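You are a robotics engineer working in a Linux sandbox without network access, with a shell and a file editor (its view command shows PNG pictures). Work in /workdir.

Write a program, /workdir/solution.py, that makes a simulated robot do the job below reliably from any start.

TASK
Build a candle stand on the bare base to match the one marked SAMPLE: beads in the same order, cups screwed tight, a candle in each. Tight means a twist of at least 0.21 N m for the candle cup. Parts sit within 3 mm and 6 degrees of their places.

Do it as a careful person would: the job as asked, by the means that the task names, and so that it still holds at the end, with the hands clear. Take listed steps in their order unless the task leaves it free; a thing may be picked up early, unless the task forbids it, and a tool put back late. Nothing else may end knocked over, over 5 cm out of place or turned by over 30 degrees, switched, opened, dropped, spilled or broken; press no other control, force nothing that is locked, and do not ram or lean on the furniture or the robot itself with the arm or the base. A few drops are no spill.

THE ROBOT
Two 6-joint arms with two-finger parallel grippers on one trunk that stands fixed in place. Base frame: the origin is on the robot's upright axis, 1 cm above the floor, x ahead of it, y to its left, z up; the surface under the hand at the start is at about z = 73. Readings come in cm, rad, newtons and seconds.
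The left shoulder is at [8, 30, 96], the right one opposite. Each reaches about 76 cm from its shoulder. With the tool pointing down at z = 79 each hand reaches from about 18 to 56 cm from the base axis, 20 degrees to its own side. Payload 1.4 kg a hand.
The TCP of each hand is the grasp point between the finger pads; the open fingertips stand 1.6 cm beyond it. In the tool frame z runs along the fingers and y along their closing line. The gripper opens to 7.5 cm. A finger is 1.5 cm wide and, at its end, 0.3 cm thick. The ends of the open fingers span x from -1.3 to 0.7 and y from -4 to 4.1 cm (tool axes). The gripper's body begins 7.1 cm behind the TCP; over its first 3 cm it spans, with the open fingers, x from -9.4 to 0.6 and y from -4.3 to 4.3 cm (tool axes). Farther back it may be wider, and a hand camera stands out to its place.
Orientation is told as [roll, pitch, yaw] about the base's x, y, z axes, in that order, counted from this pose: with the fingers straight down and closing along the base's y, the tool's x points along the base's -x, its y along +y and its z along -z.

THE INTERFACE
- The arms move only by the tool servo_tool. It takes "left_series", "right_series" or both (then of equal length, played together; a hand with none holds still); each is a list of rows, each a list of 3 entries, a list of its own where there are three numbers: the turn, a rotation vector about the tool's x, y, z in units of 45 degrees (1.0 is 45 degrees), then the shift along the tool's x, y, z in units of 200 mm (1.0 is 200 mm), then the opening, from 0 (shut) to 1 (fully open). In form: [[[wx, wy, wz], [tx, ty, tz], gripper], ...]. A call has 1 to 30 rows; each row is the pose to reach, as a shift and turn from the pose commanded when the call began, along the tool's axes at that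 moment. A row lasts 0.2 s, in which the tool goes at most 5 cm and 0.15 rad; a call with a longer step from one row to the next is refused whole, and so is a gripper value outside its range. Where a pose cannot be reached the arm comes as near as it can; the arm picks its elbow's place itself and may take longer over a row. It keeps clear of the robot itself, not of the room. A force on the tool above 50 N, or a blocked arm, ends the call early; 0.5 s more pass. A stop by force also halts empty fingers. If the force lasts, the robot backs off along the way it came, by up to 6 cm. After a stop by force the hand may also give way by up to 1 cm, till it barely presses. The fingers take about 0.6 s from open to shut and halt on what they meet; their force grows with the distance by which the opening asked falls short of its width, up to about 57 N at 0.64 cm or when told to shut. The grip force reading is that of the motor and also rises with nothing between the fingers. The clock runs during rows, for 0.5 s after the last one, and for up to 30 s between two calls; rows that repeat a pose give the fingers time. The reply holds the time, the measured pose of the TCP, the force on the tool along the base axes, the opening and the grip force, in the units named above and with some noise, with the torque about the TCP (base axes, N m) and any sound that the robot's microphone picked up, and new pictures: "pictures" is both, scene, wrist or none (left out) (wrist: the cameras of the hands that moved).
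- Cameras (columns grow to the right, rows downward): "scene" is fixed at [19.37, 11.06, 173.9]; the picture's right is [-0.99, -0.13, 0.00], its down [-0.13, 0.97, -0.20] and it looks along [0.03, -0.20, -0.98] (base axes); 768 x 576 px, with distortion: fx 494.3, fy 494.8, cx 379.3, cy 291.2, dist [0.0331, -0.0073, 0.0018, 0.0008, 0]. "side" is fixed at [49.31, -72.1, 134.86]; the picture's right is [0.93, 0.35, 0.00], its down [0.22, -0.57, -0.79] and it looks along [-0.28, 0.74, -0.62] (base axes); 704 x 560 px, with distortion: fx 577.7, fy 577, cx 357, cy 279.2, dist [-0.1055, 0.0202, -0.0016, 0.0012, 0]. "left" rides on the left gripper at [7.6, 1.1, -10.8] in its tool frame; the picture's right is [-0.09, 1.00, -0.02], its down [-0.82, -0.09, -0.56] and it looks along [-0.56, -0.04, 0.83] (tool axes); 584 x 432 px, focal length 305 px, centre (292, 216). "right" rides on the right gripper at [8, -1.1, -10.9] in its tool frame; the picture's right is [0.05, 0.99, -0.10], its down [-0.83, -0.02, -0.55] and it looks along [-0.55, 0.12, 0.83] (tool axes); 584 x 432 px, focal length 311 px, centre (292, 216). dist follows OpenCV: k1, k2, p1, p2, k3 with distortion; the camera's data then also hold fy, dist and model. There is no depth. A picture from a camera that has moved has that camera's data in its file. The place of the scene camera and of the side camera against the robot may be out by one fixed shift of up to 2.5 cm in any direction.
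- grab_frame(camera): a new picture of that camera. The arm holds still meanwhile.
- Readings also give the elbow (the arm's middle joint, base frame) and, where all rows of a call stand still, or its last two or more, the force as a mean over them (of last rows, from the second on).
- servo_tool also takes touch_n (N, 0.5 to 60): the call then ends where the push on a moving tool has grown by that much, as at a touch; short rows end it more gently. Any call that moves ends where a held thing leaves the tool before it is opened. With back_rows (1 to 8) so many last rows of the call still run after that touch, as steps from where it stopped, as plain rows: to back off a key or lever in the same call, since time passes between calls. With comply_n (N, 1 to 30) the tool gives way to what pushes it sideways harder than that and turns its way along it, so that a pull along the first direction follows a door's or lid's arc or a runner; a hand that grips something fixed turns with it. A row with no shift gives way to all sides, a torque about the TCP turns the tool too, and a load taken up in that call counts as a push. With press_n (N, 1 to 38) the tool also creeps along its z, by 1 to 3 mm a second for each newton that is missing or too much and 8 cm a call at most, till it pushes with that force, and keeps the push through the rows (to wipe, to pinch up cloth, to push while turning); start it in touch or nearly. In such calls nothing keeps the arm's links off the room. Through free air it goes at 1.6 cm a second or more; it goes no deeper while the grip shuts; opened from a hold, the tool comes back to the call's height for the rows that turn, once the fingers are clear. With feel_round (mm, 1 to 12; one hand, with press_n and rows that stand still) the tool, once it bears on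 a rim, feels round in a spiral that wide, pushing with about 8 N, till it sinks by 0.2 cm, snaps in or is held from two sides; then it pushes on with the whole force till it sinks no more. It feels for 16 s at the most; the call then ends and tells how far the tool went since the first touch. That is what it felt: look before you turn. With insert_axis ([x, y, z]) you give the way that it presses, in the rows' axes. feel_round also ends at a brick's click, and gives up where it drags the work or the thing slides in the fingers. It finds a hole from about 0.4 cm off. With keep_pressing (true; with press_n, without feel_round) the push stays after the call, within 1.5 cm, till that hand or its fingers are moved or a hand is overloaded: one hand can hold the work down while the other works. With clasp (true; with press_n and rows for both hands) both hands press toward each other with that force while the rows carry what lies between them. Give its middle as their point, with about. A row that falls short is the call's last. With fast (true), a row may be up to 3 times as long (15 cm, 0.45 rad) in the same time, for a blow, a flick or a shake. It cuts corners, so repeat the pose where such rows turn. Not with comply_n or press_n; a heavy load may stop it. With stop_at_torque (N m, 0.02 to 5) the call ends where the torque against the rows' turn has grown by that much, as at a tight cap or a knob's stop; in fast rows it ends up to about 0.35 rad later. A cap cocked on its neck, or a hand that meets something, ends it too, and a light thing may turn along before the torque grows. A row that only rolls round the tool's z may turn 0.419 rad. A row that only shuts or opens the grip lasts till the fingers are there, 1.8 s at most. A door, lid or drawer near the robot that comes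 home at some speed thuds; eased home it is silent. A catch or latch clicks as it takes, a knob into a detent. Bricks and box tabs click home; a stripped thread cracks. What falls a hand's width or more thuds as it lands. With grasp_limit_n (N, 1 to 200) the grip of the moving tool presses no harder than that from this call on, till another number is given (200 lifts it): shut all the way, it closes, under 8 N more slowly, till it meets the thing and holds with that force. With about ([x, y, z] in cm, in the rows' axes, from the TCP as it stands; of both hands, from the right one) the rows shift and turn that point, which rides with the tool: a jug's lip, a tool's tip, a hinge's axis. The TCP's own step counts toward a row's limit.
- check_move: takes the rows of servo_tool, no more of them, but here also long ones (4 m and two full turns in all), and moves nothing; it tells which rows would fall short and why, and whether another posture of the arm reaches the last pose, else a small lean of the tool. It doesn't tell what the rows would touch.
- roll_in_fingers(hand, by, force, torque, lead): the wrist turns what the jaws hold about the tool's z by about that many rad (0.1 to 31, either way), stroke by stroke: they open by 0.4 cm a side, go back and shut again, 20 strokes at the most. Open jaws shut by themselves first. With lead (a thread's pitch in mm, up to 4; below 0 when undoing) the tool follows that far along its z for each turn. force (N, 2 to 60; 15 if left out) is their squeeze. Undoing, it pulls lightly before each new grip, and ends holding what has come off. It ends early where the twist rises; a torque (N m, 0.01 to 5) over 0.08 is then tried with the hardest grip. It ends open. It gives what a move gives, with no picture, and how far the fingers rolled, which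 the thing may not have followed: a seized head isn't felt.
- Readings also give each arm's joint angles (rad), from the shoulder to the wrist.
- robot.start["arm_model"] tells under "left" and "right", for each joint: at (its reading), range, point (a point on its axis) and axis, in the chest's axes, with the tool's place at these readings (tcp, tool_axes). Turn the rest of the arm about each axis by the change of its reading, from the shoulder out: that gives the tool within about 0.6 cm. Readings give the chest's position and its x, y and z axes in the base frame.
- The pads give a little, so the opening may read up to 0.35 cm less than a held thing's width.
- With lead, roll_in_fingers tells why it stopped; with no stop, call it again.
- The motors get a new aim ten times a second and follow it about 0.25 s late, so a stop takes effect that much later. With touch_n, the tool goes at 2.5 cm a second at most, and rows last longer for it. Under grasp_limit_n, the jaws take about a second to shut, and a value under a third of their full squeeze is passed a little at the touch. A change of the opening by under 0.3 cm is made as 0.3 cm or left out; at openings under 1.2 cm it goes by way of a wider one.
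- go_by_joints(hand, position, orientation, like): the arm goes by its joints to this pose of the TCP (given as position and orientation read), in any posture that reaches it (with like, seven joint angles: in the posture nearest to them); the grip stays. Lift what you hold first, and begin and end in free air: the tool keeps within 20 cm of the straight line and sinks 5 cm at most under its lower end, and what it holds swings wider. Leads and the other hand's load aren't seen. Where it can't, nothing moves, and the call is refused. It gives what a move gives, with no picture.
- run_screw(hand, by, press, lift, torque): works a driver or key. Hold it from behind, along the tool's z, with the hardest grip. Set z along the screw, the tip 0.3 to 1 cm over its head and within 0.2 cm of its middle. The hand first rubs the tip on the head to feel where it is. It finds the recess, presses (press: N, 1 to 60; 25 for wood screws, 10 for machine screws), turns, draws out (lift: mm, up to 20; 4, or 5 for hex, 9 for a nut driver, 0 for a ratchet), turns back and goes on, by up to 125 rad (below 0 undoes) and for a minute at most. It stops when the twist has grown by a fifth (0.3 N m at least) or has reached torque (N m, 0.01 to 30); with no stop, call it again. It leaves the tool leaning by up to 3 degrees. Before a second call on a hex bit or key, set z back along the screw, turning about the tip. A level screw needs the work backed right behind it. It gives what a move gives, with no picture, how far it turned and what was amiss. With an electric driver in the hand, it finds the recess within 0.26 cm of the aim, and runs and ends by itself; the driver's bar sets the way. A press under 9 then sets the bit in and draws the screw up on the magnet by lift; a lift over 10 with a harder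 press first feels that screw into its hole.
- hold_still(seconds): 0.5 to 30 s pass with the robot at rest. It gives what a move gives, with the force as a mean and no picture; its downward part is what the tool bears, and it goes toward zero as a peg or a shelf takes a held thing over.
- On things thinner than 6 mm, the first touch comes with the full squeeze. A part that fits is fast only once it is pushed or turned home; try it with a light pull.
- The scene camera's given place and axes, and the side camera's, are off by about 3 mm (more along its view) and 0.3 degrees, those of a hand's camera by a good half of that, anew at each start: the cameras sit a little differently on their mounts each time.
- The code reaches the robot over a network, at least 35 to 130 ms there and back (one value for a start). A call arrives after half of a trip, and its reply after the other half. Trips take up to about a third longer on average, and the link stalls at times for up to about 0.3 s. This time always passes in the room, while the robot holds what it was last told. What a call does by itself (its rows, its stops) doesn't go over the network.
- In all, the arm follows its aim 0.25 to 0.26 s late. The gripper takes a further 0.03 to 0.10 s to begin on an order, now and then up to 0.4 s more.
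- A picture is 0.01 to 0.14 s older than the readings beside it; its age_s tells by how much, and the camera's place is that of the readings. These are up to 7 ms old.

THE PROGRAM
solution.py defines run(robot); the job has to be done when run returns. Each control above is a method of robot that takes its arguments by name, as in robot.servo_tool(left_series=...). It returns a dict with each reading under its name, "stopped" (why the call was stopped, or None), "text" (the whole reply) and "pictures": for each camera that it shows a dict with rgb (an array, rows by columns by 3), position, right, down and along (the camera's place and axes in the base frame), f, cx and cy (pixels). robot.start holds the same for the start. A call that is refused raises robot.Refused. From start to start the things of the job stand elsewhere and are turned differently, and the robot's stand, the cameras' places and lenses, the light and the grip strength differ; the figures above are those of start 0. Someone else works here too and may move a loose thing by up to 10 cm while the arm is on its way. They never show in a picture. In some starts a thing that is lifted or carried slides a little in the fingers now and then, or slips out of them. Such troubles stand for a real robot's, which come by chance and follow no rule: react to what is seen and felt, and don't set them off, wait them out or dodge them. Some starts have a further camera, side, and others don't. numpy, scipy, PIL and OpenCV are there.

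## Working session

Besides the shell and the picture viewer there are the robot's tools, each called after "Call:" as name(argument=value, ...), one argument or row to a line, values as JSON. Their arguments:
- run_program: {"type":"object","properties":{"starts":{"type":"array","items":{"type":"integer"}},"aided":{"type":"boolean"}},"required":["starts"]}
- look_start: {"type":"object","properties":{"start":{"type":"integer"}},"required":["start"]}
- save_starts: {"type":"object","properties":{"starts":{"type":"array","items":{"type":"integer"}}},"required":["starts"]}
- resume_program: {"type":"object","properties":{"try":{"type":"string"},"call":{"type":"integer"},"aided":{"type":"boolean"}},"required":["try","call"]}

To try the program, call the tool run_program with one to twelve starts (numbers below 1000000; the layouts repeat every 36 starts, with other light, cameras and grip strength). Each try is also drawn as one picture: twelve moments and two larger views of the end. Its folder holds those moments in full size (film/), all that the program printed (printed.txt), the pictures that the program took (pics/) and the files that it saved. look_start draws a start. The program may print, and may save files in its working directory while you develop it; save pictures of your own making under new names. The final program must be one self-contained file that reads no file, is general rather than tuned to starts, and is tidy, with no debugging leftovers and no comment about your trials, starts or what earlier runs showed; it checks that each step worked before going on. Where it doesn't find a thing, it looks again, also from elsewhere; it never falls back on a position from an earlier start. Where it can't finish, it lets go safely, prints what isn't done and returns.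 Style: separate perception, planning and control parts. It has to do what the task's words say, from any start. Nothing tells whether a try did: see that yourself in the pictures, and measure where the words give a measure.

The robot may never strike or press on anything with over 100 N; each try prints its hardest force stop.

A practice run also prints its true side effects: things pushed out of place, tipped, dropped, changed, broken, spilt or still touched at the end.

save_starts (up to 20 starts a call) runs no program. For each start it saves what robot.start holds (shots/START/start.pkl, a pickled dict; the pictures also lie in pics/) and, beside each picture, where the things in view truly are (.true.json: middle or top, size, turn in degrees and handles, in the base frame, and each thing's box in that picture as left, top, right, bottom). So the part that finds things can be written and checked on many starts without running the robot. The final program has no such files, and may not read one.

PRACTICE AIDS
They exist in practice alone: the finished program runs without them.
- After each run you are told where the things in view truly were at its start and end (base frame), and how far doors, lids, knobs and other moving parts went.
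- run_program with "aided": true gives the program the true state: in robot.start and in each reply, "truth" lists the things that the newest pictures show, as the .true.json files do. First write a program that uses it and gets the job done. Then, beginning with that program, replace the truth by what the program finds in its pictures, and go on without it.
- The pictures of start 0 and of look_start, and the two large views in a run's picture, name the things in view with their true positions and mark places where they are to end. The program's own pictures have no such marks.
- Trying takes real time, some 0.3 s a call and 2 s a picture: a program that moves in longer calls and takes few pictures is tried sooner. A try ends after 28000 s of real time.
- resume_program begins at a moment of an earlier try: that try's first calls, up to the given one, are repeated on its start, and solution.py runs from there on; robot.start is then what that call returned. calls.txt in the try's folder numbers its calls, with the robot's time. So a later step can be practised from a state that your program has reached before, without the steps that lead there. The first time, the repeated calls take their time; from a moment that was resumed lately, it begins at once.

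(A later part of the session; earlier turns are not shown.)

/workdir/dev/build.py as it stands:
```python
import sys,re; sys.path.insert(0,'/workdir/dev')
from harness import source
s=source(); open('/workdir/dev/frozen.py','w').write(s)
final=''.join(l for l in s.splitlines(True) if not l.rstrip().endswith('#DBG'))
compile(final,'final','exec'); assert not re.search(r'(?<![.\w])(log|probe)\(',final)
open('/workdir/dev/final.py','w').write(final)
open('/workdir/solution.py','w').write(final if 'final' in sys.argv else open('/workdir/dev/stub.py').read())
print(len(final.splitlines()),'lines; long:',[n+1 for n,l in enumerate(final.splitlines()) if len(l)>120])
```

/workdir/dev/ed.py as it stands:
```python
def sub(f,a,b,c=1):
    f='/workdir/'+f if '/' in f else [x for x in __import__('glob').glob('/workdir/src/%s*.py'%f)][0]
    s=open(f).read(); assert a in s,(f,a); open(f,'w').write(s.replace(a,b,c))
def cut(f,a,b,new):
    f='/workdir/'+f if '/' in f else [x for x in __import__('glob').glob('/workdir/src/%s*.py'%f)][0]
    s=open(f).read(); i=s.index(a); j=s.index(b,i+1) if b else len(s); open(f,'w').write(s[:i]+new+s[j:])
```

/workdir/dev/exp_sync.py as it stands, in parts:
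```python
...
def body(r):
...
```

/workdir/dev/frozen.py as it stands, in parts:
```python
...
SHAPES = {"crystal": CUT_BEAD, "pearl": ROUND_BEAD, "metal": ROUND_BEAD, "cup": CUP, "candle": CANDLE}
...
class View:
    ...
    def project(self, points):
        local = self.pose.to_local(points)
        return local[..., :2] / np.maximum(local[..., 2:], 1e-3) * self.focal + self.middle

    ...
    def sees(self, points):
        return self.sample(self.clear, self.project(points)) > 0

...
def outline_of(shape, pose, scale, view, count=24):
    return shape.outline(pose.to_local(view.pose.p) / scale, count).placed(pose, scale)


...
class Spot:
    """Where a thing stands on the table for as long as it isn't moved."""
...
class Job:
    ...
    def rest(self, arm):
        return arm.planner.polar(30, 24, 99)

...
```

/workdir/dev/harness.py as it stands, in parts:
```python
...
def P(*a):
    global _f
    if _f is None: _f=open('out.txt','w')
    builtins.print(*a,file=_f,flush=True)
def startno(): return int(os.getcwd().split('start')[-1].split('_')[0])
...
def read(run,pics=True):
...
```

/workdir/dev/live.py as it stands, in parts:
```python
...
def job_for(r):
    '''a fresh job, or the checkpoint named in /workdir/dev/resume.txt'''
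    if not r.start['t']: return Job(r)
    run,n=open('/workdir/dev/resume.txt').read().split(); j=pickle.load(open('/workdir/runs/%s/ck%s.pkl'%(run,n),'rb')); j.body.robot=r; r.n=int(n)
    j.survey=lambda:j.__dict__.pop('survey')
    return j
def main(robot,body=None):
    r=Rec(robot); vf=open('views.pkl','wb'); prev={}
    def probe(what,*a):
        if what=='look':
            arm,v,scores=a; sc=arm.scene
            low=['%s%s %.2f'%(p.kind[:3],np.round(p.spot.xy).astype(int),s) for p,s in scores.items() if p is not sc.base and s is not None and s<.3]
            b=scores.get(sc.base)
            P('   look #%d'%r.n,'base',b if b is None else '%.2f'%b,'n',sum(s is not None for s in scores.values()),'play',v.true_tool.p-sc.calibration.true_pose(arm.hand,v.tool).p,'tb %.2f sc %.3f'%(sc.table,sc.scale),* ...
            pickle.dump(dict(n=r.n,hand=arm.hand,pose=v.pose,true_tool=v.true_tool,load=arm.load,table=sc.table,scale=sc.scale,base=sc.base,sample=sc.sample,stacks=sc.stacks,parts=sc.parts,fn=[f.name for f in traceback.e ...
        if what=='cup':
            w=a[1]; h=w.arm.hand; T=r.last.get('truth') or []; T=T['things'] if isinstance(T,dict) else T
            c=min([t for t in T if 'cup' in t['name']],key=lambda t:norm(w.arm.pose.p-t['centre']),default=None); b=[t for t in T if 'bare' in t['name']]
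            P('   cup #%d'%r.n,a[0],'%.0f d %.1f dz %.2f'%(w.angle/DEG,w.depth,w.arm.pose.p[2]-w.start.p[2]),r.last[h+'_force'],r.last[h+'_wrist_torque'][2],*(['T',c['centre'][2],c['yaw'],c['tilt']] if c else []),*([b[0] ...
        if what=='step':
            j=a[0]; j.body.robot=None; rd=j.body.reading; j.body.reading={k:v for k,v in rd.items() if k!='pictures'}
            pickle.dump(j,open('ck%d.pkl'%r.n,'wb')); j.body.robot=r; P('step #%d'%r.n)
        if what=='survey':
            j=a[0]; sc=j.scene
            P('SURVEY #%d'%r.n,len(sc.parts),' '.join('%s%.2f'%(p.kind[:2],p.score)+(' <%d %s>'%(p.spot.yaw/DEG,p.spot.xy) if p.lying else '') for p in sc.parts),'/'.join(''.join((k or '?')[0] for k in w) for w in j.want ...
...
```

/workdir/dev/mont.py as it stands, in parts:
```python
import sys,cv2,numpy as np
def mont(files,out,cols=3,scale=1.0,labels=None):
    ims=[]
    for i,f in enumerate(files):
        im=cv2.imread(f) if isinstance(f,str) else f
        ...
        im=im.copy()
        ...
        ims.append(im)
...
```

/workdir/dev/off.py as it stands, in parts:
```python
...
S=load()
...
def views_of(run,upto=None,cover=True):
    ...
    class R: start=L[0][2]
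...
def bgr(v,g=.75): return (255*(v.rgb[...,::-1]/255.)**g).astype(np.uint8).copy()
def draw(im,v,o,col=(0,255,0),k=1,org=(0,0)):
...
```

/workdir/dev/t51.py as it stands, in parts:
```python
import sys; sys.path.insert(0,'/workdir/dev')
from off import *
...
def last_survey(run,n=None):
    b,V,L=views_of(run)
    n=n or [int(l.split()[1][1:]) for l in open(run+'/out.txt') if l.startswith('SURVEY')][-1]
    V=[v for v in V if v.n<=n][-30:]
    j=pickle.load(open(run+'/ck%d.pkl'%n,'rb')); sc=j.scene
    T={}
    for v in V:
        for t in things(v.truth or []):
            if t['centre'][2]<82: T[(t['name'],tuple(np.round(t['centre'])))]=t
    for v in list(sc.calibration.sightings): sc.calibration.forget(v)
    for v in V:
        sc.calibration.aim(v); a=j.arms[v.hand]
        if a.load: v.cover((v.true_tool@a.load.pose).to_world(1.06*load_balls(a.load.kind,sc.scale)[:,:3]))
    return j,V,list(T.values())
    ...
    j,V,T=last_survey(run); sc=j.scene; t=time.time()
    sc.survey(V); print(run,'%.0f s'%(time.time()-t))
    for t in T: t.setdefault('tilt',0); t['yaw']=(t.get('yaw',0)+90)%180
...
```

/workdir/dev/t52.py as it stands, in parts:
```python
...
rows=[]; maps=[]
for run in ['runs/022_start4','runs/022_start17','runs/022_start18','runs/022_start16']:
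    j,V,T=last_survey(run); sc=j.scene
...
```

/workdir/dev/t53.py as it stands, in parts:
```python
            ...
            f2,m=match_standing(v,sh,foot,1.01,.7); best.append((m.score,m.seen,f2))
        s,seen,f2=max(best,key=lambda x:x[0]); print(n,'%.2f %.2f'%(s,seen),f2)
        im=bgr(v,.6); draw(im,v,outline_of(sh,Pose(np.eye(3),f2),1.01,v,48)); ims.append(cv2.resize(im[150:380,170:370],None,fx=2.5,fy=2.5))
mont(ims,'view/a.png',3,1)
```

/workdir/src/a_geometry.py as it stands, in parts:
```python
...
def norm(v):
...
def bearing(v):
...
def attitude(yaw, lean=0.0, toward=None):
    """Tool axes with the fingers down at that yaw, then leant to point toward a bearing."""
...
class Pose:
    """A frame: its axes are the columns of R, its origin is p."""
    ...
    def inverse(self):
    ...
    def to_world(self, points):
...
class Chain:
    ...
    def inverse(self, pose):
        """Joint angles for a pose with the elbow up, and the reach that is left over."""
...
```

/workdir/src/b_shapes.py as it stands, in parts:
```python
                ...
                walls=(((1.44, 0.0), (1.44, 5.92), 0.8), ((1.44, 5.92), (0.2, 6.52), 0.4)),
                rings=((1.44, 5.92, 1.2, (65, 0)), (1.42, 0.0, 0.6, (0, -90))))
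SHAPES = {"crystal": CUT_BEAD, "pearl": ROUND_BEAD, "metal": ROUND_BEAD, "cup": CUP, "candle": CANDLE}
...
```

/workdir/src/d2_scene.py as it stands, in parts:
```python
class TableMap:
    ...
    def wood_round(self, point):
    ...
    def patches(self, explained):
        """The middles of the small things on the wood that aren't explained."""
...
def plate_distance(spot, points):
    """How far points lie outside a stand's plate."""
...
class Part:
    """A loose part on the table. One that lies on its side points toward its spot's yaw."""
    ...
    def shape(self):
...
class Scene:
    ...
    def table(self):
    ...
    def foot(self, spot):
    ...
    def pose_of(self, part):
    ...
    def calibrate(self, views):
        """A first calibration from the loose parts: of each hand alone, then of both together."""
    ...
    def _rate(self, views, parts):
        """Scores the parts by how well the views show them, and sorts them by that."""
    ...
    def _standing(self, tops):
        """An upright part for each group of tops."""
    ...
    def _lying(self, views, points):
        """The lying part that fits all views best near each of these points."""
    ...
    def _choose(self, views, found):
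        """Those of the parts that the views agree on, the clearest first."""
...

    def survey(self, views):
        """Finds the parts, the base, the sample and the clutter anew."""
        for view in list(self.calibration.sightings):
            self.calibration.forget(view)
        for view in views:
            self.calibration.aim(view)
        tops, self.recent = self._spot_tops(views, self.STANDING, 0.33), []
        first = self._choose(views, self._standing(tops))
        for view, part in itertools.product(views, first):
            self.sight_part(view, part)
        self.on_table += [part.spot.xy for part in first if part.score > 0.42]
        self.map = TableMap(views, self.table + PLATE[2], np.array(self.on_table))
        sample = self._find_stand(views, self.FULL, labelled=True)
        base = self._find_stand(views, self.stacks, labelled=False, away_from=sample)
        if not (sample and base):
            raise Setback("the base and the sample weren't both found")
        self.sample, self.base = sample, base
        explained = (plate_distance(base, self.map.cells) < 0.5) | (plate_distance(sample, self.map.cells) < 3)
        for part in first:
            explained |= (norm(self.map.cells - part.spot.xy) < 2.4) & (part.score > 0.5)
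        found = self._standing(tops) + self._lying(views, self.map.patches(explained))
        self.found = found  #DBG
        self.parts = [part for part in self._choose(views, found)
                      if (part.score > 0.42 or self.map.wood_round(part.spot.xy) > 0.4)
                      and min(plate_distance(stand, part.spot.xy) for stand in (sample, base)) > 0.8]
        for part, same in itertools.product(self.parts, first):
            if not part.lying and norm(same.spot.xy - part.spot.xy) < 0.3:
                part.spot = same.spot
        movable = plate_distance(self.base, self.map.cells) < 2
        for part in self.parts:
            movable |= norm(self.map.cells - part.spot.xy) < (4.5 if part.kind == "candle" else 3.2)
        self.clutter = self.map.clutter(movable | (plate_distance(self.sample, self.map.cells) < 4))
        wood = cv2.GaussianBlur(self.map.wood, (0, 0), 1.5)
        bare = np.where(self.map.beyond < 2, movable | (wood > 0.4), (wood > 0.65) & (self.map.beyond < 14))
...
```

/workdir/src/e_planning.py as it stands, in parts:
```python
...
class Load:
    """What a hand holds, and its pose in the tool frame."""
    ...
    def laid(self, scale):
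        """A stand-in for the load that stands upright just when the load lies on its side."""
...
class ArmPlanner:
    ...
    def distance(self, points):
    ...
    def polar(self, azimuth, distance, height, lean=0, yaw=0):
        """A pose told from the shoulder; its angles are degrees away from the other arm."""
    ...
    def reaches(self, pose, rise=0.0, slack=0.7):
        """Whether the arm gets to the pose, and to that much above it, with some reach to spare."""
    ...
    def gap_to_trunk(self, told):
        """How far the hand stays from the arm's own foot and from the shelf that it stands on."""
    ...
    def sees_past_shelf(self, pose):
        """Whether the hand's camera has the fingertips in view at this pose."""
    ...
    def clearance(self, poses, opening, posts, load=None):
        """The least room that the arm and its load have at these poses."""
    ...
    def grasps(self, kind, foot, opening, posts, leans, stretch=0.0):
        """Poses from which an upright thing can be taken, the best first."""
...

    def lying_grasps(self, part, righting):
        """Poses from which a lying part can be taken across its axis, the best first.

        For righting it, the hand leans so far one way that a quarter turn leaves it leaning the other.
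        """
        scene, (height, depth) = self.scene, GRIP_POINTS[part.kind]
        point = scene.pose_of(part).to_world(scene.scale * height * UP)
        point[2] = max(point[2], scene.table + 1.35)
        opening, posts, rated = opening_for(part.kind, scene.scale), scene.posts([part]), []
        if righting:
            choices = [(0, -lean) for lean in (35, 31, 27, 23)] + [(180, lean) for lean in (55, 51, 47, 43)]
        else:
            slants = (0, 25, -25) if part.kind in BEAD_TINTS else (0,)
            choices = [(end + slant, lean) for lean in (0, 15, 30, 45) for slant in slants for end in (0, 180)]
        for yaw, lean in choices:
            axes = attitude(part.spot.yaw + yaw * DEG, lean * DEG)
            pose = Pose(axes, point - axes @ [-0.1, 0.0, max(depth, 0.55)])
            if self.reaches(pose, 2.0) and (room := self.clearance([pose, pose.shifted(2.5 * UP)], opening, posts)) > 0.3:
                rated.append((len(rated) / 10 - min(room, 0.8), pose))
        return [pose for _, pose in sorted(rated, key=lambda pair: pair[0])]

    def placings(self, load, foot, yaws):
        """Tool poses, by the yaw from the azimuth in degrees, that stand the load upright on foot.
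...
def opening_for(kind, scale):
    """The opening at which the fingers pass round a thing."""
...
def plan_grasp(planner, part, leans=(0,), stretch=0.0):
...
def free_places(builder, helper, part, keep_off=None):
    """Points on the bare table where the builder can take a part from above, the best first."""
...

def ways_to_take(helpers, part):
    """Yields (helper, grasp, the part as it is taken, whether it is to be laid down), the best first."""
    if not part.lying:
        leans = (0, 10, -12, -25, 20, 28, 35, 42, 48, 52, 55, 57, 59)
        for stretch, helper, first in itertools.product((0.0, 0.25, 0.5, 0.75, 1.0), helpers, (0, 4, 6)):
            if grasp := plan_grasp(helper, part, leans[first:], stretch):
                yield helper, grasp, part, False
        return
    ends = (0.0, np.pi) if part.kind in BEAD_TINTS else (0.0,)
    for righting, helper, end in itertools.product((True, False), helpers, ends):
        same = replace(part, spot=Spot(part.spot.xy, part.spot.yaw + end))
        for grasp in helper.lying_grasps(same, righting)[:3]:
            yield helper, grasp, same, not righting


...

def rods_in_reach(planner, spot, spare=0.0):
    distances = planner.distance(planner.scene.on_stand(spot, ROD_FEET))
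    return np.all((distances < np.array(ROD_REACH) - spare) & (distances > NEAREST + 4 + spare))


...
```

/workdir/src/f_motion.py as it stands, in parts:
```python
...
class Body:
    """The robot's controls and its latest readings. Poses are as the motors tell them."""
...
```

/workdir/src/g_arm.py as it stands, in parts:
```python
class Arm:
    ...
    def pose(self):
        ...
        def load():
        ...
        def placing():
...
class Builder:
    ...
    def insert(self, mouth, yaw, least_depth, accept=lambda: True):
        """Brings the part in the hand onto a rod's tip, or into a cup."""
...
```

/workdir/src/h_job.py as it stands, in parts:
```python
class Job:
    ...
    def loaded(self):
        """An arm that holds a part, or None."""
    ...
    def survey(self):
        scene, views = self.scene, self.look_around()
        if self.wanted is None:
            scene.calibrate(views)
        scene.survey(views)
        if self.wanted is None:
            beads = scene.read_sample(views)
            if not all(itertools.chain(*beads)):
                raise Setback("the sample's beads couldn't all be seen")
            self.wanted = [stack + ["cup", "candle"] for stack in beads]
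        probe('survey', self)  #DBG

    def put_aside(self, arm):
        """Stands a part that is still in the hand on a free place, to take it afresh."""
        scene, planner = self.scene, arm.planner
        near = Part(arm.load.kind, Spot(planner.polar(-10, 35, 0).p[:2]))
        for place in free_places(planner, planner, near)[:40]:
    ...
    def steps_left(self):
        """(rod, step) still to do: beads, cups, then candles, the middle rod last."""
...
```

```bash
cd /workdir && ls -lat /tmp/sc*.pkl | head -3; ps aux | grep t9 | cut -c1-150; cat /tmp/t9a.txt /tmp/t9b.txt | cut -c1-220
```

```text
-rw-r--r-- 1 agent agent 35685256 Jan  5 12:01 /tmp/sc018_start93.pkl
-rw-r--r-- 1 agent agent 35638518 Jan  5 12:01 /tmp/sc018_start84.pkl
-rw-r--r-- 1 agent agent 35631232 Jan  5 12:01 /tmp/sc018_start85.pkl
agent     8912  0.0  0.0   4320  2600 ?        S    12:02   0:00 grep t9
0.40 0.58 2 39s 14 can 0.68 cry 0.48 cup 0.39 met 0.57 pea 0.63 err 0.10 base 0.01 -0.3 sc 1.000 cp/mpcm/cp []
0.40 0.61 39 43s 14 can 0.67 cry 0.53 cup 0.52 met 0.52 pea 0.56 err 0.11 base 0.09 0.4 sc 1.005 cp/mpcm/cp []
0.31 0.50 42 41s 14 can 0.71 cry 0.49 cup 0.55 met 0.41 pea 0.54 err 0.07 base 0.00 0.0 sc 1.001 cp/mpcm/cp []
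0.43 0.60 47 44s 14 can 0.71 cry 0.53 cup 0.52 met 0.43 pea 0.58 err 0.12 base 0.05 -0.1 sc 1.001 cp/mpcm/cp ['pearl[44. 53.] 0.37']
0.40 0.66 50 37s 14 can 0.74 cry 0.50 cup 0.41 met 0.53 pea 0.51 err 0.17 base 0.03 -0.0 sc 1.003 cp/mpcm/cp []
0.40 0.63 57 37s 14 can 0.68 cry 0.46 cup 0.45 met 0.54 pea 0.58 err 0.15 base 0.04 -0.2 sc 1.004 cp/mpcm/cp []
0.41 0.56 65 30s 14 can 0.71 cry 0.50 cup 0.54 met 0.49 pea 0.51 err 0.17 base 0.06 0.3 sc 0.998 cp/mpcm/cp []
0.41 0.65 48 41s 14 can 0.75 cry 0.54 cup 0.52 met 0.54 pea 0.56 err 0.09 base 0.02 -0.4 sc 1.003 cp/mpcm/cp []
0.41 0.52 74 31s 14 can 0.67 cry 0.45 cup 0.40 met 0.51 pea 0.51 err 0.09 base 0.03 -0.2 sc 1.002 cp/mpcm/cp []
0.49 0.61 78 28s 14 can 0.71 cry 0.53 cup 0.54 met 0.42 pea 0.52 err 0.09 base 0.04 0.2 sc 1.000 cp/mpcm/cp ['candle[57. 53.] 0.39', 'pearl[61. 48.] 0.35']
0.42 0.66 109 40s 14 can 0.74 cry 0.59 cup 0.53 met 0.62 pea 0.54 err 0.06 base 0.05 -0.1 sc 1.001 cp/mpcm/cp []
0.48 0.53 114 42s 14 can 0.71 cry 0.46 cup 0.50 met 0.42 pea 0.55 err 0.06 base 0.03 0.0 sc 1.000 cp/mpcm/cp ['candle[29. 67.] 0.35']
0.43 0.60 79 41s 14 can 0.69 cry 0.53 cup 0.48 met 0.56 pea 0.53 err 0.07 base 0.04 -0.5 sc 1.000 cp/mpcm/cp ['candle[45. 53.] 0.35']
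0.45 0.54 82 39s 14 can 0.71 cry 0.53 cup 0.49 met 0.51 pea 0.59 err 0.11 base 0.06 -0.3 sc 1.000 cp/mpcm/cp []
0.47 0.57 85 35s 14 can 0.67 cry 0.59 cup 0.57 met 0.57 pea 0.56 err 0.09 base 0.08 -0.0 sc 1.001 cp/mpcm/cp []
0.45 0.68 93 49s 14 can 0.71 cry 0.58 cup 0.50 met 0.61 pea 0.62 err 0.13 base 0.07 -0.2 sc 1.004 cp/mpcm/cp []
```

```bash
cd /workdir && cat /tmp/t9a.txt | cut -c1-220; cat > /tmp/e.py <<'E'
import sys; sys.path.insert(0,'/workdir/dev')
from ed import *
sub('d2','''    def survey(self, views):
        """Finds the parts, the base, the sample and the clutter anew."""''','''    def _loose_parts(self, views, tops, needed):
        """The parts on the table. Lying ones are looked for where fewer stand upright than are needed."""
        def on_the_table(found):
            return [part for part in self._choose(views, found)
                    if (part.score > 0.42 or self.map.wood_round(part.spot.xy) > 0.4)
                    and min(plate_distance(stand, part.spot.xy) for stand in (self.sample, self.base)) > 0.8]

        parts, cells = on_the_table(self._standing(tops)), self.map.cells
        clear = [part for part in parts if part.score > 0.5]
        if not collections.Counter(needed) - collections.Counter(part.kind for part in clear):
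            return parts
        explained = (plate_distance(self.base, cells) < 0.5) | (plate_distance(self.sample, cells) < 3)
        for part in clear:
            explained |= norm(cells - part.spot.xy) < 2.4
        found = on_the_table(parts + self._lying(views, self.map.patches(explained)))
        parts = [part for part in found if not part.lying]
        for part in found:
            if part.lying and sum(other.kind == part.kind for other in parts) < needed.count(part.kind):
                parts.append(part)
        return parts

    def survey(self, views, needed=()):
        """Finds the parts, the base, the sample and the clutter anew. needed lists the kinds to expect."""''')
cut('d2','        explained = (plate_distance(base, self.map.cells) < 0.5)','        for part, same in itertools.product','''        self.parts = self._loose_parts(views, tops, needed)
''')
sub('h_','''            scene.calibrate(views)
        scene.survey(views)
        if self.wanted is None:
''','''            scene.calibrate(views)
            scene.survey(views)
''')
sub('h_','''for stack in beads]
''','''for stack in beads]
        else:
            needed = [step for _, step in self.steps_left() if step in SHAPES]
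            if self.loaded() and self.loaded().load.kind in needed:
                needed.remove(self.loaded().load.kind)
            scene.survey(views, needed)
''')
sub('dev/t51.py',"sc.survey(V)","sc.survey(V,[s for _,s in j.steps_left() if s in SHAPES]); sc.found=sc.parts")
sub('dev/live.py',"j.body.robot=r; r.n=int(n)\n    j.survey=lambda:j.__dict__.pop('survey')\n","""j.body.robot=r; r.n=int(n)
    j.troubles=(Setback,r.Refused)
    for p in j.planners.values(): p.rest=p.polar(30,24,99)
    if not more: j.survey=lambda:j.__dict__.pop('survey')
""")
sub('dev/live.py',"run,n=open('/workdir/dev/resume.txt').read().split();","run,n,*more=[l for l in open('/workdir/dev/resume.txt') if 'start%d '%startno() in l][-1].split();")
sub('dev/live.py',"j.body.robot=None; rd","j.body.robot=None; j.troubles=None; rd")
sub('dev/live.py',"j.body.robot=r; P('step","j.body.robot=r; j.troubles=(Setback,r.Refused); P('step")
E
python3 /tmp/e.py; python3 dev/build.py; printf "022_start4 225 survey\n022_start17 234 survey\n022_start18 197 survey\n022_start16 180 survey\n" > dev/resume.txt; tail -2 runs/022_start4/calls.txt | cut -c1-100
```

```text
0.48 0.60 0 46s 14 can 0.71 cry 0.58 cup 0.52 met 0.63 pea 0.62 err 0.07 base 0.03 0.2 sc 0.998 cp/mpcm/cp []
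0.40 0.59 37 41s 14 can 0.70 cry 0.47 cup 0.38 met 0.57 pea 0.48 err 0.17 base 0.04 -0.2 sc 1.002 cp/mpcm/cp []
0.33 0.58 41 46s 14 can 0.69 cry 0.52 cup 0.49 met 0.58 pea 0.48 err 0.08 base 0.01 0.1 sc 1.002 cp/mpcm/cp ['pearl[73. 29.] 0.36']
0.37 0.60 44 34s 14 can 0.74 cry 0.52 cup 0.53 met 0.52 pea 0.60 err 0.09 base 0.02 -0.1 sc 1.003 cp/mpcm/cp []
0.40 0.64 48 39s 14 can 0.75 cry 0.56 cup 0.49 met 0.54 pea 0.56 err 0.08 base 0.01 -0.4 sc 1.005 cp/mpcm/cp []
0.40 0.57 54 37s 13 can 0.67 cry 0.48 cup 0.47 met 0.61 pea 0.56 err 0.11 base 0.03 -0.1 sc 1.003 cp/mpcm/cp []
0.43 0.65 59 33s 14 can 0.77 cry 0.55 cup 0.44 met 0.35 pea 0.48 err 0.17 base 0.01 0.2 sc 1.003 cp/mpcm/cp []
0.33 0.58 41 46s 14 can 0.69 cry 0.50 cup 0.50 met 0.59 pea 0.51 err 0.06 base 0.01 0.1 sc 1.002 cp/mpcm/cp ['pearl[73. 29.] 0.37']
0.44 0.62 73 25s 14 can 0.74 cry 0.58 cup 0.45 met 0.58 pea 0.55 err 0.13 base 0.02 -0.2 sc 1.002 cp/mpcm/cp []
0.39 0.66 75 31s 14 can 0.66 cry 0.59 cup 0.56 met 0.57 pea 0.59 err 0.07 base 0.08 0.4 sc 1.004 cp/mpcm/cp []
0.43 0.60 101 50s 14 can 0.70 cry 0.46 cup 0.50 met 0.56 pea 0.58 err 0.11 base 0.05 0.3 sc 1.000 cp/mpcm/cp ['pearl[34. 68.] 0.36']
0.42 0.61 111 39s 14 can 0.65 cry 0.53 cup 0.52 met 0.55 pea 0.59 err 0.08 base 0.08 0.5 sc 1.003 cp/mpcm/cp []
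0.34 0.61 77 39s 14 can 0.74 cry 0.54 cup 0.54 met 0.54 pea 0.57 err 0.07 base 0.01 0.1 sc 1.001 cp/mpcm/cp []
0.38 0.57 81 41s 14 can 0.68 cry 0.51 cup 0.46 met 0.50 pea 0.57 err 0.09 base 0.03 -0.4 sc 0.998 cp/mpcm/cp []
0.41 0.61 84 44s 14 can 0.66 cry 0.52 cup 0.48 met 0.59 pea 0.55 err 0.06 base 0.02 -0.4 sc 1.003 cp/mpcm/cp ['candle[54. 51.] 0.35']
0.38 0.61 86 46s 14 can 0.72 cry 0.53 cup 0.38 met 0.41 pea 0.52 err 0.23 base 0.01 -0.1 sc 1.003 cp/mpcm/cp []
2273 lines; long: [936, 1026, 1135, 1182, 1381, 1405, 1441, 1514, 1813, 2015, 2033]
224 384.5 s grab_frame
225 387.6 s servo_tool
```

Call:
resume_program(
  try="022_start4",
  call=225,
  aided=true,
)

```text
start 4: the program ran to its end; ended at 1916 s after 857 calls; force stops 0; side effects: none; picture: runs/024_start4/film.png
truly, at the start (base frame, cm): bare stand base middle [46.1, -3.5, 80.2], turned 70.0 degrees; crystal bead middle [28.4, 29.6, 75.8], turned 33.0 degrees; pearl bead middle [41.0, 12.4, 75.8], turned -151.0 degrees; wax candle middle [24.4, -17.8, 78.0], turned -159.0 degrees; metal bead middle [44.8, 30.8, 75.8], turned -42.0 degrees; pearl bead middle [32.5, -8.5, 75.8], turned 135.0 degrees; crystal bead middle [34.1, 14.5, 75.8], turned -165.0 degrees; metal bead middle [46.9, 13.2, 75.8], turned 26.0 degrees; wax candle middle [27.0, 9.3, 78.0], turned 56.0 degrees; crystal bead middle [45.5, 44.9, 75.8], turned -16.0 degrees; pearl bead middle [33.2, 5.2, 75.8], turned -153.0 degrees; wax candle middle [58.1, -20.7, 78.0], turned 138.0 degrees; candle cup middle [25.9, 2.1, 76.0], turned 12.0 degrees; candle cup middle [57.7, 8.9, 76.0], turned -69.0 degrees; candle cup middle [40.3, 33.5, 76.0], turned -161.0 degrees
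truly, at the end (base frame, cm): bare stand base middle [38.0, 31.8, 80.2], turned 86.0 degrees; crystal bead middle [38.0, 31.9, 81.8], turned -121.0 degrees; pearl bead middle [38.6, 40.3, 79.6], turned -112.0 degrees; wax candle middle [28.4, -15.3, 76.1], turned 153.0 degrees; metal bead middle [38.0, 31.9, 83.9], turned -31.0 degrees; pearl bead middle [38.0, 31.9, 79.6], turned -39.0 degrees; crystal bead middle [37.4, 23.4, 77.5], turned -152.0 degrees; metal bead middle [37.9, 31.9, 77.5], turned 47.0 degrees; wax candle middle [37.3, 23.4, 85.2], turned 88.0 degrees; crystal bead middle [38.6, 40.3, 77.5], turned -32.0 degrees; pearl bead middle [37.4, 23.4, 79.6], turned -123.0 degrees; wax candle middle [58.1, -20.7, 78.0], turned 138.0 degrees; candle cup middle [38.7, 40.3, 82.0], turned 134.0 degrees; candle cup middle [38.0, 31.8, 86.2], turned -22.0 degrees; candle cup middle [37.3, 23.4, 82.0], turned 90.0 degrees; earring box middle [37.9, 59.6, 75.6], turned -69.0 degrees
Looking again: no hand can get at the candle.
Looking again: no hand can get at the candle.
Looking again: no hand can get at the candle.
Looking again: no hand can get at the candle.
Looking again: no hand can get at the candle.
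Not done: candle (rod 3), candle (rod 2).
```

```bash
cd /workdir && grep -E "^(FETCH|BASE|SETBACK|SURVEY|END)|TEXT|SWUNG|twist" runs/024_start4/out.txt | cut -c1-250; grep -A14 "FETCH .* True" runs/024_start4/out.txt | cut -c1-150 | grep -v align | head -60
```

```text
SURVEY #291 14 ca0.74 ca0.70 cr0.68 pe0.63 pe0.61 cr0.59 me0.59 cu0.56 cu0.54 cu0.54 pe0.61 <100 [34.55 -8.05]> ca0.53 <59 [ 29.  -15.1]> me0.52 <29 [47.45 30.65]> cr0.47 <59 [28.7  30.65]> cpcc/mpcmcc/cpcc tb 74.54 sc 1.003
BASE left Spot(xy=array([46.75, -3.58]), yaw=np.float64(1.2079595209203011)) Spot(xy=array([38. , 31.4]), yaw=np.float64(1.557025371319167)) lean 20
FETCH pearl True False right [34.59 -7.99] [32.   -5.8  74.44] lean 43
FETCH crystal True False left [28.63 30.69] [28.4  24.2  74.44] lean 35
FETCH metal True True left [47.33 30.54] [47.6  30.2  74.74] lean 0
FETCH metal True True left [47.5  30.27] [47.6 30.2 74.7] lean 0
FETCH metal True False left [47.63 30.  ] [42.8  14.6  74.61] lean 43
  #615 TEXT ['stopped in row 25 (left hand): the torque grew by the amount asked; the commanded pose is now the measured one']
  twist 0.40 friction 0.06
  #693 TEXT ['stopped in row 25 (left hand): the torque grew by the amount asked; the commanded pose is now the measured one']
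  twist 0.37 friction 0.06
FETCH cup False False left [58.22  8.74] [48.8  14.6  74.62] lean 20
  #784 TEXT ['stopped in row 25 (left hand): the torque grew by the amount asked; the commanded pose is now the measured one']
  twist 0.34 friction 0.06
SETBACK no hand can get at the candle
SURVEY #880 2 ca0.72 ca0.52 <239 [ 29.  -15.1]> cpcc/mpcmcc/cpcc tb 74.75 sc 1.003
SETBACK no hand can get at the candle
SURVEY #946 2 ca0.72 ca0.59 <239 [ 29.   -15.25]> cpcc/mpcmcc/cpcc tb 74.75 sc 1.003
SETBACK no hand can get at the candle
SURVEY #1012 2 ca0.70 ca0.53 <59 [ 28.85 -15.1 ]> cpcc/mpcmcc/cpcc tb 74.86 sc 1.003
SETBACK no hand can get at the candle
SURVEY #1078 2 ca0.72 ca0.51 <239 [ 29.   -15.25]> cpcc/mpcmcc/cpcc tb 74.69 sc 1.005
SETBACK no hand can get at the candle
END calls 1082 t 1916 real 1949
FETCH pearl True False right [34.59 -7.99] [32.   -5.8  74.44] lean 43
   look #412 base 0.74 n 3 play [ 0.03 -0.01  0.01] tb 74.49 sc 1.002
    settle [0.24 0.07 0.29] [ 0.04 -0.21 -0.45  0.59  0.19 -0.07]
    settle [-0.08 -0.01  0.06] [ 0.15 -0.36 -0.4   0.67  0.38 -0.01]
   look #415 base None n 1 play [-0.02  0.01 -0.  ] tb 74.41 sc 1.003
  width 2.67
   look #418 base None n 0 play [-0.    0.03  0.03] tb 74.41 sc 1.003
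  held [-0.95  0.06  1.47] 0.61
   look #420 base None n 2 play [ 0.04 -0.02  0.02] tb 74.46 sc 1.002
    settle [-0.18 -0.21 -0.21] [ 0.17 -0.3   0.03  0.44  0.33  0.16]
    settle [ 0.02  0.08 -0.11] [ 0.23 -0.25  0.04  0.3   0.39  0.14]
   look #426 base None n 2 play [-0. -0.  0.] tb 74.46 sc 1.002
--
FETCH crystal True False left [28.63 30.69] [28.4  24.2  74.44] lean 35
   look #448 base 0.50 n 3 play [-0.01  0.   -0.01] tb 74.47 sc 1.003
    settle [-0.04  0.01  0.09] [ 0.2  -0.68 -0.02  0.48  0.13  0.33]
   look #450 base 0.46 n 2 play [-0.   -0.02 -0.01] tb 74.52 sc 1.003
  width 2.67
   look #453 base None n 0 play [-0.04 -0.02  0.02] tb 74.52 sc 1.003
  held [ 0.82 -0.05  1.27] 0.47
   look #455 base 0.48 n 2 play [-0.04  0.02 -0.03] tb 74.65 sc 1.002
    settle [-0.17  0.04 -0.05] [ 0.15 -0.78  0.26  0.35  0.25  0.16]
   look #460 base 0.47 n 2 play [-0.02  0.03 -0.02] tb 74.69 sc 1.001
step #460
ADD 1 crystal left [28.19 24.48] t 769
--
FETCH metal True True left [47.33 30.54] [47.6  30.2  74.74] lean 0
   look #482 base 0.46 n 2 play [ 0.02 -0.04  0.01] tb 74.74 sc 1.001
    settle [-0.1   0.01  0.04] [ 0.19 -0.51 -0.02  0.34  0.09  0.21]
   look #484 base 0.49 n 2 play [0.02 0.01 0.03] tb 74.66 sc 1.002
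  width 2.64
   look #487 base None n 0 play [-0.    0.02  0.03] tb 74.66 sc 1.002
  held [ 0.96 -0.02  0.63] 0.57
   look #489 base 0.55 n 1 play [0.02 0.03 0.05] tb 74.66 sc 1.002
    settle [0.05 0.08 0.01] [ 0.15 -0.5  -0.07  0.32  0.19  0.26]
   look #494 base 0.56 n 2 play [ 0.03  0.02 -0.03] tb 74.70 sc 1.002
step #494
FETCH metal True True left [47.5  30.27] [47.6 30.2 74.7] lean 0
   look #496 base 0.55 n 2 play [ 0.02  0.02 -0.02] tb 74.71 sc 1.002
    settle [ 0.02 -0.03 -0.05] [ 0.19 -0.61  0.21 -0.03  0.19  0.19]
   look #498 base 0.72 n 2 play [-0.02 -0.03 -0.03] tb 74.68 sc 1.002
  width 2.64
   look #501 base None n 0 play [-0.04 -0.08 -0.03] tb 74.68 sc 1.002
  held [ 0.93 -0.02  0.51] 0.58
   look #503 base 0.63 n 2 play [0.01 0.2  0.01] tb 74.63 sc 1.002
    settle [ 0.   -0.03  0.06] [ 0.2  -0.49 -0.11  0.31  0.16  0.27]
   look #508 base 0.64 n 3 play [ 0.03  0.04 -0.01] tb 74.61 sc 1.003
step #508
FETCH metal True False left [47.63 30.  ] [42.8  14.6  74.61] lean 43
   look #510 base 0.24 n 3 play [ 0.04 -0.    0.03] tb 74.60 sc 1.003
    settle [0.06 0.15 0.02] [ 0.04 -0.44 -0.23  0.39  0.09  0.26]
   look #512 base 0.36 n 3 play [0.03 0.08 0.03] tb 74.55 sc 1.004
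    settle [-0.15 -0.1  -0.12] [ 0.12 -0.41  0.02  0.14  0.12  0.34]
    settle [0.09 0.   0.02] [ 0.14 -0.39  0.06 -0.07  0.15  0.37]
   look #515 base 0.40 n 3 play [ 0.02 -0.03  0.03] tb 74.51 sc 1.004
  width 2.67
   look #518 base None n 0 play [ 0.03 -0.05  0.04] tb 74.51 sc 1.004
  held [-0.8  -0.01  1.42] 0.64
   look #520 base 0.56 n 2 play [ 0.01  0.02 -0.03] tb 74.55 sc 1.003
    settle [-0.15  0.03 -0.02] [ 0.24 -0.35  0.18  0.08  0.18  0.2 ]
```

```bash
cd /workdir && cat > /tmp/e.py <<'E'
import sys; sys.path.insert(0,'/workdir/dev')
from ed import *
sub('b_','(1.42, 0.0, 0.6, (0, -90))))','(1.42, 0.0, 0.6, (0, -90))),\n                underside=((1.42, 0.0, 0.8, (0, -90)),))')
E
python3 /tmp/e.py; cat > dev/t54.py <<'E'
import sys; sys.path.insert(0,'/workdir/dev')
from t51 import *
S.log=lambda *a:None
j=pickle.load(open('runs/024_start4/ck946.pkl','rb')); sc=j.scene
part=[p for p in sc.parts if p.lying][0]; B=j.builder.planner
op,posts=opening_for('candle',1),sc.posts([part])
for h,g,t,ly in ways_to_take(list(j.planners.values()),part):
    load=Load('candle',g.inverse()@sc.pose_of(t)); load=load.laid(1) if ly else load
    F=free_places(B,h,part); W=[p for p in F if any(h.chain.reaches(q,1.) for q in h.placings(load,p,(0,60,-60)).values())]
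    print(h.hand,ly,np.arccos(-g.R[2,2])/DEG,len(F),len(W),sum(bool(h.placing(load,p,op,posts)) for p in W[:60:3]))
h=j.planners['right']
for end in (0,180):
  for lean in (0,15,43,55,-25,-35):
    ax=attitude(part.spot.yaw+end*DEG,lean*DEG); pose=Pose(ax,sc.pose_of(part).to_world(4.5*UP)-ax@[-.1,0,.55]); q,l=h.chain.inverse(pose)
    print(end,lean,q,'%.1f'%l,h.chain.reaches(pose),'%.1f'%h.gap_to_trunk(pose),h.sees_past_shelf(pose),'%.2f'%h.clearance([pose],op,posts))
print(h.chain.limits)
for run,n in (('runs/024_start4',880),('runs/024_start4',1012),('runs/024_start4',291),('runs/022_start4',225),('runs/022_start17',234),('runs/022_start18',197),('runs/022_start16',180)):
    b,V,L=views_of(run); off=225 if '024' in run else 0; V=[v for v in V if v.n+off<=n][-30:]
    sc=pickle.load(open(run+'/ck%d.pkl'%n,'rb')).scene
    for v in V: sc.calibration.aim(v)
    xy={'4':[29,-15.1],'17':[28.7,-5.5],'18':[34.4,-8.6],'16':[46.8,-27.8]}[run.split('start')[1]]
    p=sc._lying(V,[np.array(xy)])[0]; q=replace(p,spot=Spot(p.spot.xy,p.spot.yaw+np.pi)); sc._rate(V,[p,q]); print(run,n,p.spot.yaw/DEG,'%.2f %.2f'%(p.score,q.score))
E
python3 dev/t54.py
```

```text
0 0 [0.45 0.24 2.55 0.35 1.57 2.54] 30.8 False 1.8 True 7.49
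0 15 [0.55 0.38 2.31 0.68 1.69 2.66] 25.2 False 2.8 True 7.90
0 43 [0.67 0.78 1.81 1.27 1.83 2.86] 15.0 False 5.2 True 2.81
0 55 [0.7  0.97 1.57 1.53 1.86 2.94] 11.1 False 6.4 True -0.47
0 -25 [ 0.22  0.26  2.88 -0.31  1.26  2.37] 38.7 False 1.0 True 2.95
0 -35 [ 0.12  0.44  2.96 -0.66  1.09  2.31] 40.7 False 1.0 True 0.97
180 0 [ 0.61  0.44  2.23  0.47  1.57 -0.43] 23.4 True 5.2 True 7.49
180 15 [ 0.54  0.27  2.48  0.16  1.44 -0.49] 29.0 True 3.8 True 7.90
180 43 [ 0.32  0.2   2.88 -0.55  1.1  -0.57] 38.8 True 2.3 True 2.81
180 55 [ 0.2   0.42  3.   -1.04  0.91 -0.57] 41.9 True 2.2 True -0.47
180 -25 [ 0.69  0.8   1.78  0.97  1.72 -0.32] 14.5 True 7.7 True 2.95
180 -35 [ 0.71  0.97  1.59  1.17  1.76 -0.28] 11.2 True 8.2 True 0.97
[[-2.58  3.02]
 [-1.54  2.06]
 [ 0.03  3.05]
 [-1.54  1.54]
 [ 0.03  3.11]
 [-2.06  2.06]]Traceback (most recent call last):
  File "/workdir/dev/t54.py", line 18, in <module>
    b,V,L=views_of(run); off=225 if '024' in run else 0; V=[v for v in V if v.n+off<=n][-30:]
          ~~~~~~~~^^^^^
  File "/workdir/dev/off.py", line 9, in views_of
    b=Body(R)
  File "/workdir/src/f_motion.py", line 19, in __init__
    self.mounts = {hand: self.pose(hand).inverse() @ camera_pose(robot.start["pictures"][hand])
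                                                                 ~~~~~~~~~~~~~~~~~~~~~~~^^^^^^
KeyError: 'left'
```

```bash
cd /workdir && cat > /tmp/e.py <<'E'
import sys; sys.path.insert(0,'/workdir/dev')
from ed import *
sub('e_','def lying_grasps(self, part, righting):','def lying_grasps(self, part, posts, righting):')
sub('e_','opening, posts, rated = opening_for(part.kind, scene.scale), scene.posts([part]), []','opening, rated = opening_for(part.kind, scene.scale), []')
cut('e_','def ways_to_take','def rods_in_reach','''def ways_to_take(helpers, part, posts):
    """Yields (helper, grasp, the part as it is taken, whether it is to be laid down), the best first."""
    if not part.lying:
        leans = (0, 10, -12, -25, 20, 28, 35, 42, 48, 52, 55, 57, 59)
        for stretch, helper, first in itertools.product((0.0, 0.25, 0.5, 0.75, 1.0), helpers, (0, 4, 6)):
            if grasp := plan_grasp(helper, part, leans[first:], stretch):
                yield helper, grasp, part, False
        return
    ends = (0.0, np.pi) if part.kind in BEAD_TINTS else (0.0,)
    for righting, helper, end in itertools.product((True, False), helpers, ends):
        same = replace(part, spot=Spot(part.spot.xy, part.spot.yaw + end))
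        for grasp in helper.lying_grasps(same, posts, righting)[:3]:
            yield helper, grasp, same, not righting


@dataclass
class Fetch:
    """How a part is moved: the yaw is the one it is taken by, the placing is the tool's last pose."""
    hand: str
    grasp: Pose
    yaw: float
    placing: Pose
    lying: bool


def plan_fetch(planners, builder, part, keep_off=None):
    """How to stand a part where the builder can take it from above, or None.

    A lying part that can't be righted where it is gets laid where it can.
    """
    scene = builder.scene
    opening, posts = opening_for(part.kind, scene.scale), scene.posts([part])
    helpers = sorted(planners.values(), key=lambda each: each.distance(part.spot.xy) - 4 * (each is builder))

    def serves(rest, lying):
        if not lying:
            return builder.grasps(part.kind, rest.p, opening, posts, [0])
        laid = Part(part.kind, Spot(rest.p[:2], bearing(rest.R[:, 0])), True)
        return any(len(helper.lying_grasps(laid, posts + [0, 0, 1, 0], True)) > 2 for helper in helpers)

    for helper, grasp, taken, lying in ways_to_take(helpers, part, posts):
        load = Load(part.kind, grasp.inverse() @ scene.pose_of(taken))
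        load = load.laid(scene.scale) if lying else load
        within = (place for place in free_places(builder, helper, part, keep_off)
                  if any(map(helper.chain.reaches, helper.placings(load, place, (0, 60, -60)).values())))
        for place in itertools.islice(within, 0, 450, 3):
            placing = helper.placing(load, place, opening, posts + [0, 0, taken.shape.radius * lying, 0])
            if placing and serves(placing @ load.pose, lying):
                return Fetch(helper.hand, grasp, taken.spot.yaw, placing, lying)
    return None


''')
sub('dev/off.py','''    b=Body(R)
''','''    b=Body(R) if not L[0][2]['t'] else pickle.load(open(sorted(glob.glob(run+'/ck*.pkl'))[0],'rb')).body
''')
sub('dev/t54.py','ways_to_take(list(j.planners.values()),part)','ways_to_take(list(j.planners.values()),part,posts)')
cut('dev/t54.py',"h=j.planners['right']","for run,n in","")
E
python3 /tmp/e.py; python3 dev/t54.py; ls runs/024_start4/pics | head -4
```

```text
right False 47.0 646 56 19
right False 50.99999999999999 646 73 20
right False 42.99999999999999 646 40 14
left True 14.999999999999995 646 646 20
left True 29.99999999999999 646 646 20
left True 45.0 646 646 20
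right True 0.0 646 252 20
right True 14.999999999999995 646 338 19
right True 29.99999999999999 646 405 19
runs/024_start4 880 239.99999999999997 0.52 0.48
runs/024_start4 1012 239.99999999999997 0.54 0.51
runs/024_start4 291 239.99999999999997 0.54 0.51
runs/022_start4 225 239.99999999999997 0.56 0.53
runs/022_start17 234 239.99999999999997 0.53 0.52
runs/022_start18 197 29.999999999999996 0.35 0.35
runs/022_start16 180 180.0 0.50 0.47
1002_right.json
1002_right.png
1004_right.json
1004_right.png
```

```bash
cd /workdir && cat > dev/t55.py <<'E'
import sys; sys.path.insert(0,'/workdir/dev')
from t51 import *
S.log=lambda *a:None; ims=[]
for run,n in (('runs/024_start4',880),('runs/022_start17',234),('runs/022_start18',197),('runs/022_start16',180)):
    b,V,L=views_of(run); off=225 if '024' in run else 0; V=[v for v in V if v.n+off<=n][-30:]
    sc=pickle.load(open(run+'/ck%d.pkl'%n,'rb')).scene
    old={tuple(np.round(v.tool.p,2)):pl for v,pl in sc.calibration.play.items()}
    for v in V: sc.calibration.play[v]=old.get(tuple(np.round(v.tool.p,2)),0.); sc.calibration.aim(v)
    xy={'4':[29,-15.1],'17':[28.7,-5.5],'18':[34.4,-8.6],'16':[46.8,-27.8]}[run.split('start')[1]]
    p=sc._lying(V,[np.array(xy)])[0]; q=replace(p,spot=Spot(p.spot.xy,p.spot.yaw+np.pi)); sc._rate(V,[p,q]); print(run,n,p.spot.yaw/DEG,'%.2f %.2f'%(p.score,q.score))
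    c=sc.foot(p.spot)+1.4*UP
    for v in (sorted([v for v in V if v.sees(c)],key=lambda v:norm(v.project(c)-v.middle))*3)[:5]:
        o=np.round(v.project(c)); im=cv2.resize(cv2.getRectSubPix(bgr(v,.9),(111,111),tuple(map(float,o))),None,fx=3,fy=3,interpolation=cv2.INTER_CUBIC)
        draw(im,v,outline_of(p.shape,Pose(np.eye(3),sc.foot(p.spot)),sc.scale,v),k=3,org=o-55); ims.append(im)
mont(ims,'view/a.png',5,1)
E
python3 dev/t55.py
```

```text
runs/024_start4 880 239.99999999999997 0.52 0.48
runs/022_start17 234 239.99999999999997 0.53 0.52
runs/022_start18 197 220.0 0.40 0.37
runs/022_start16 180 180.0 0.51 0.48
```

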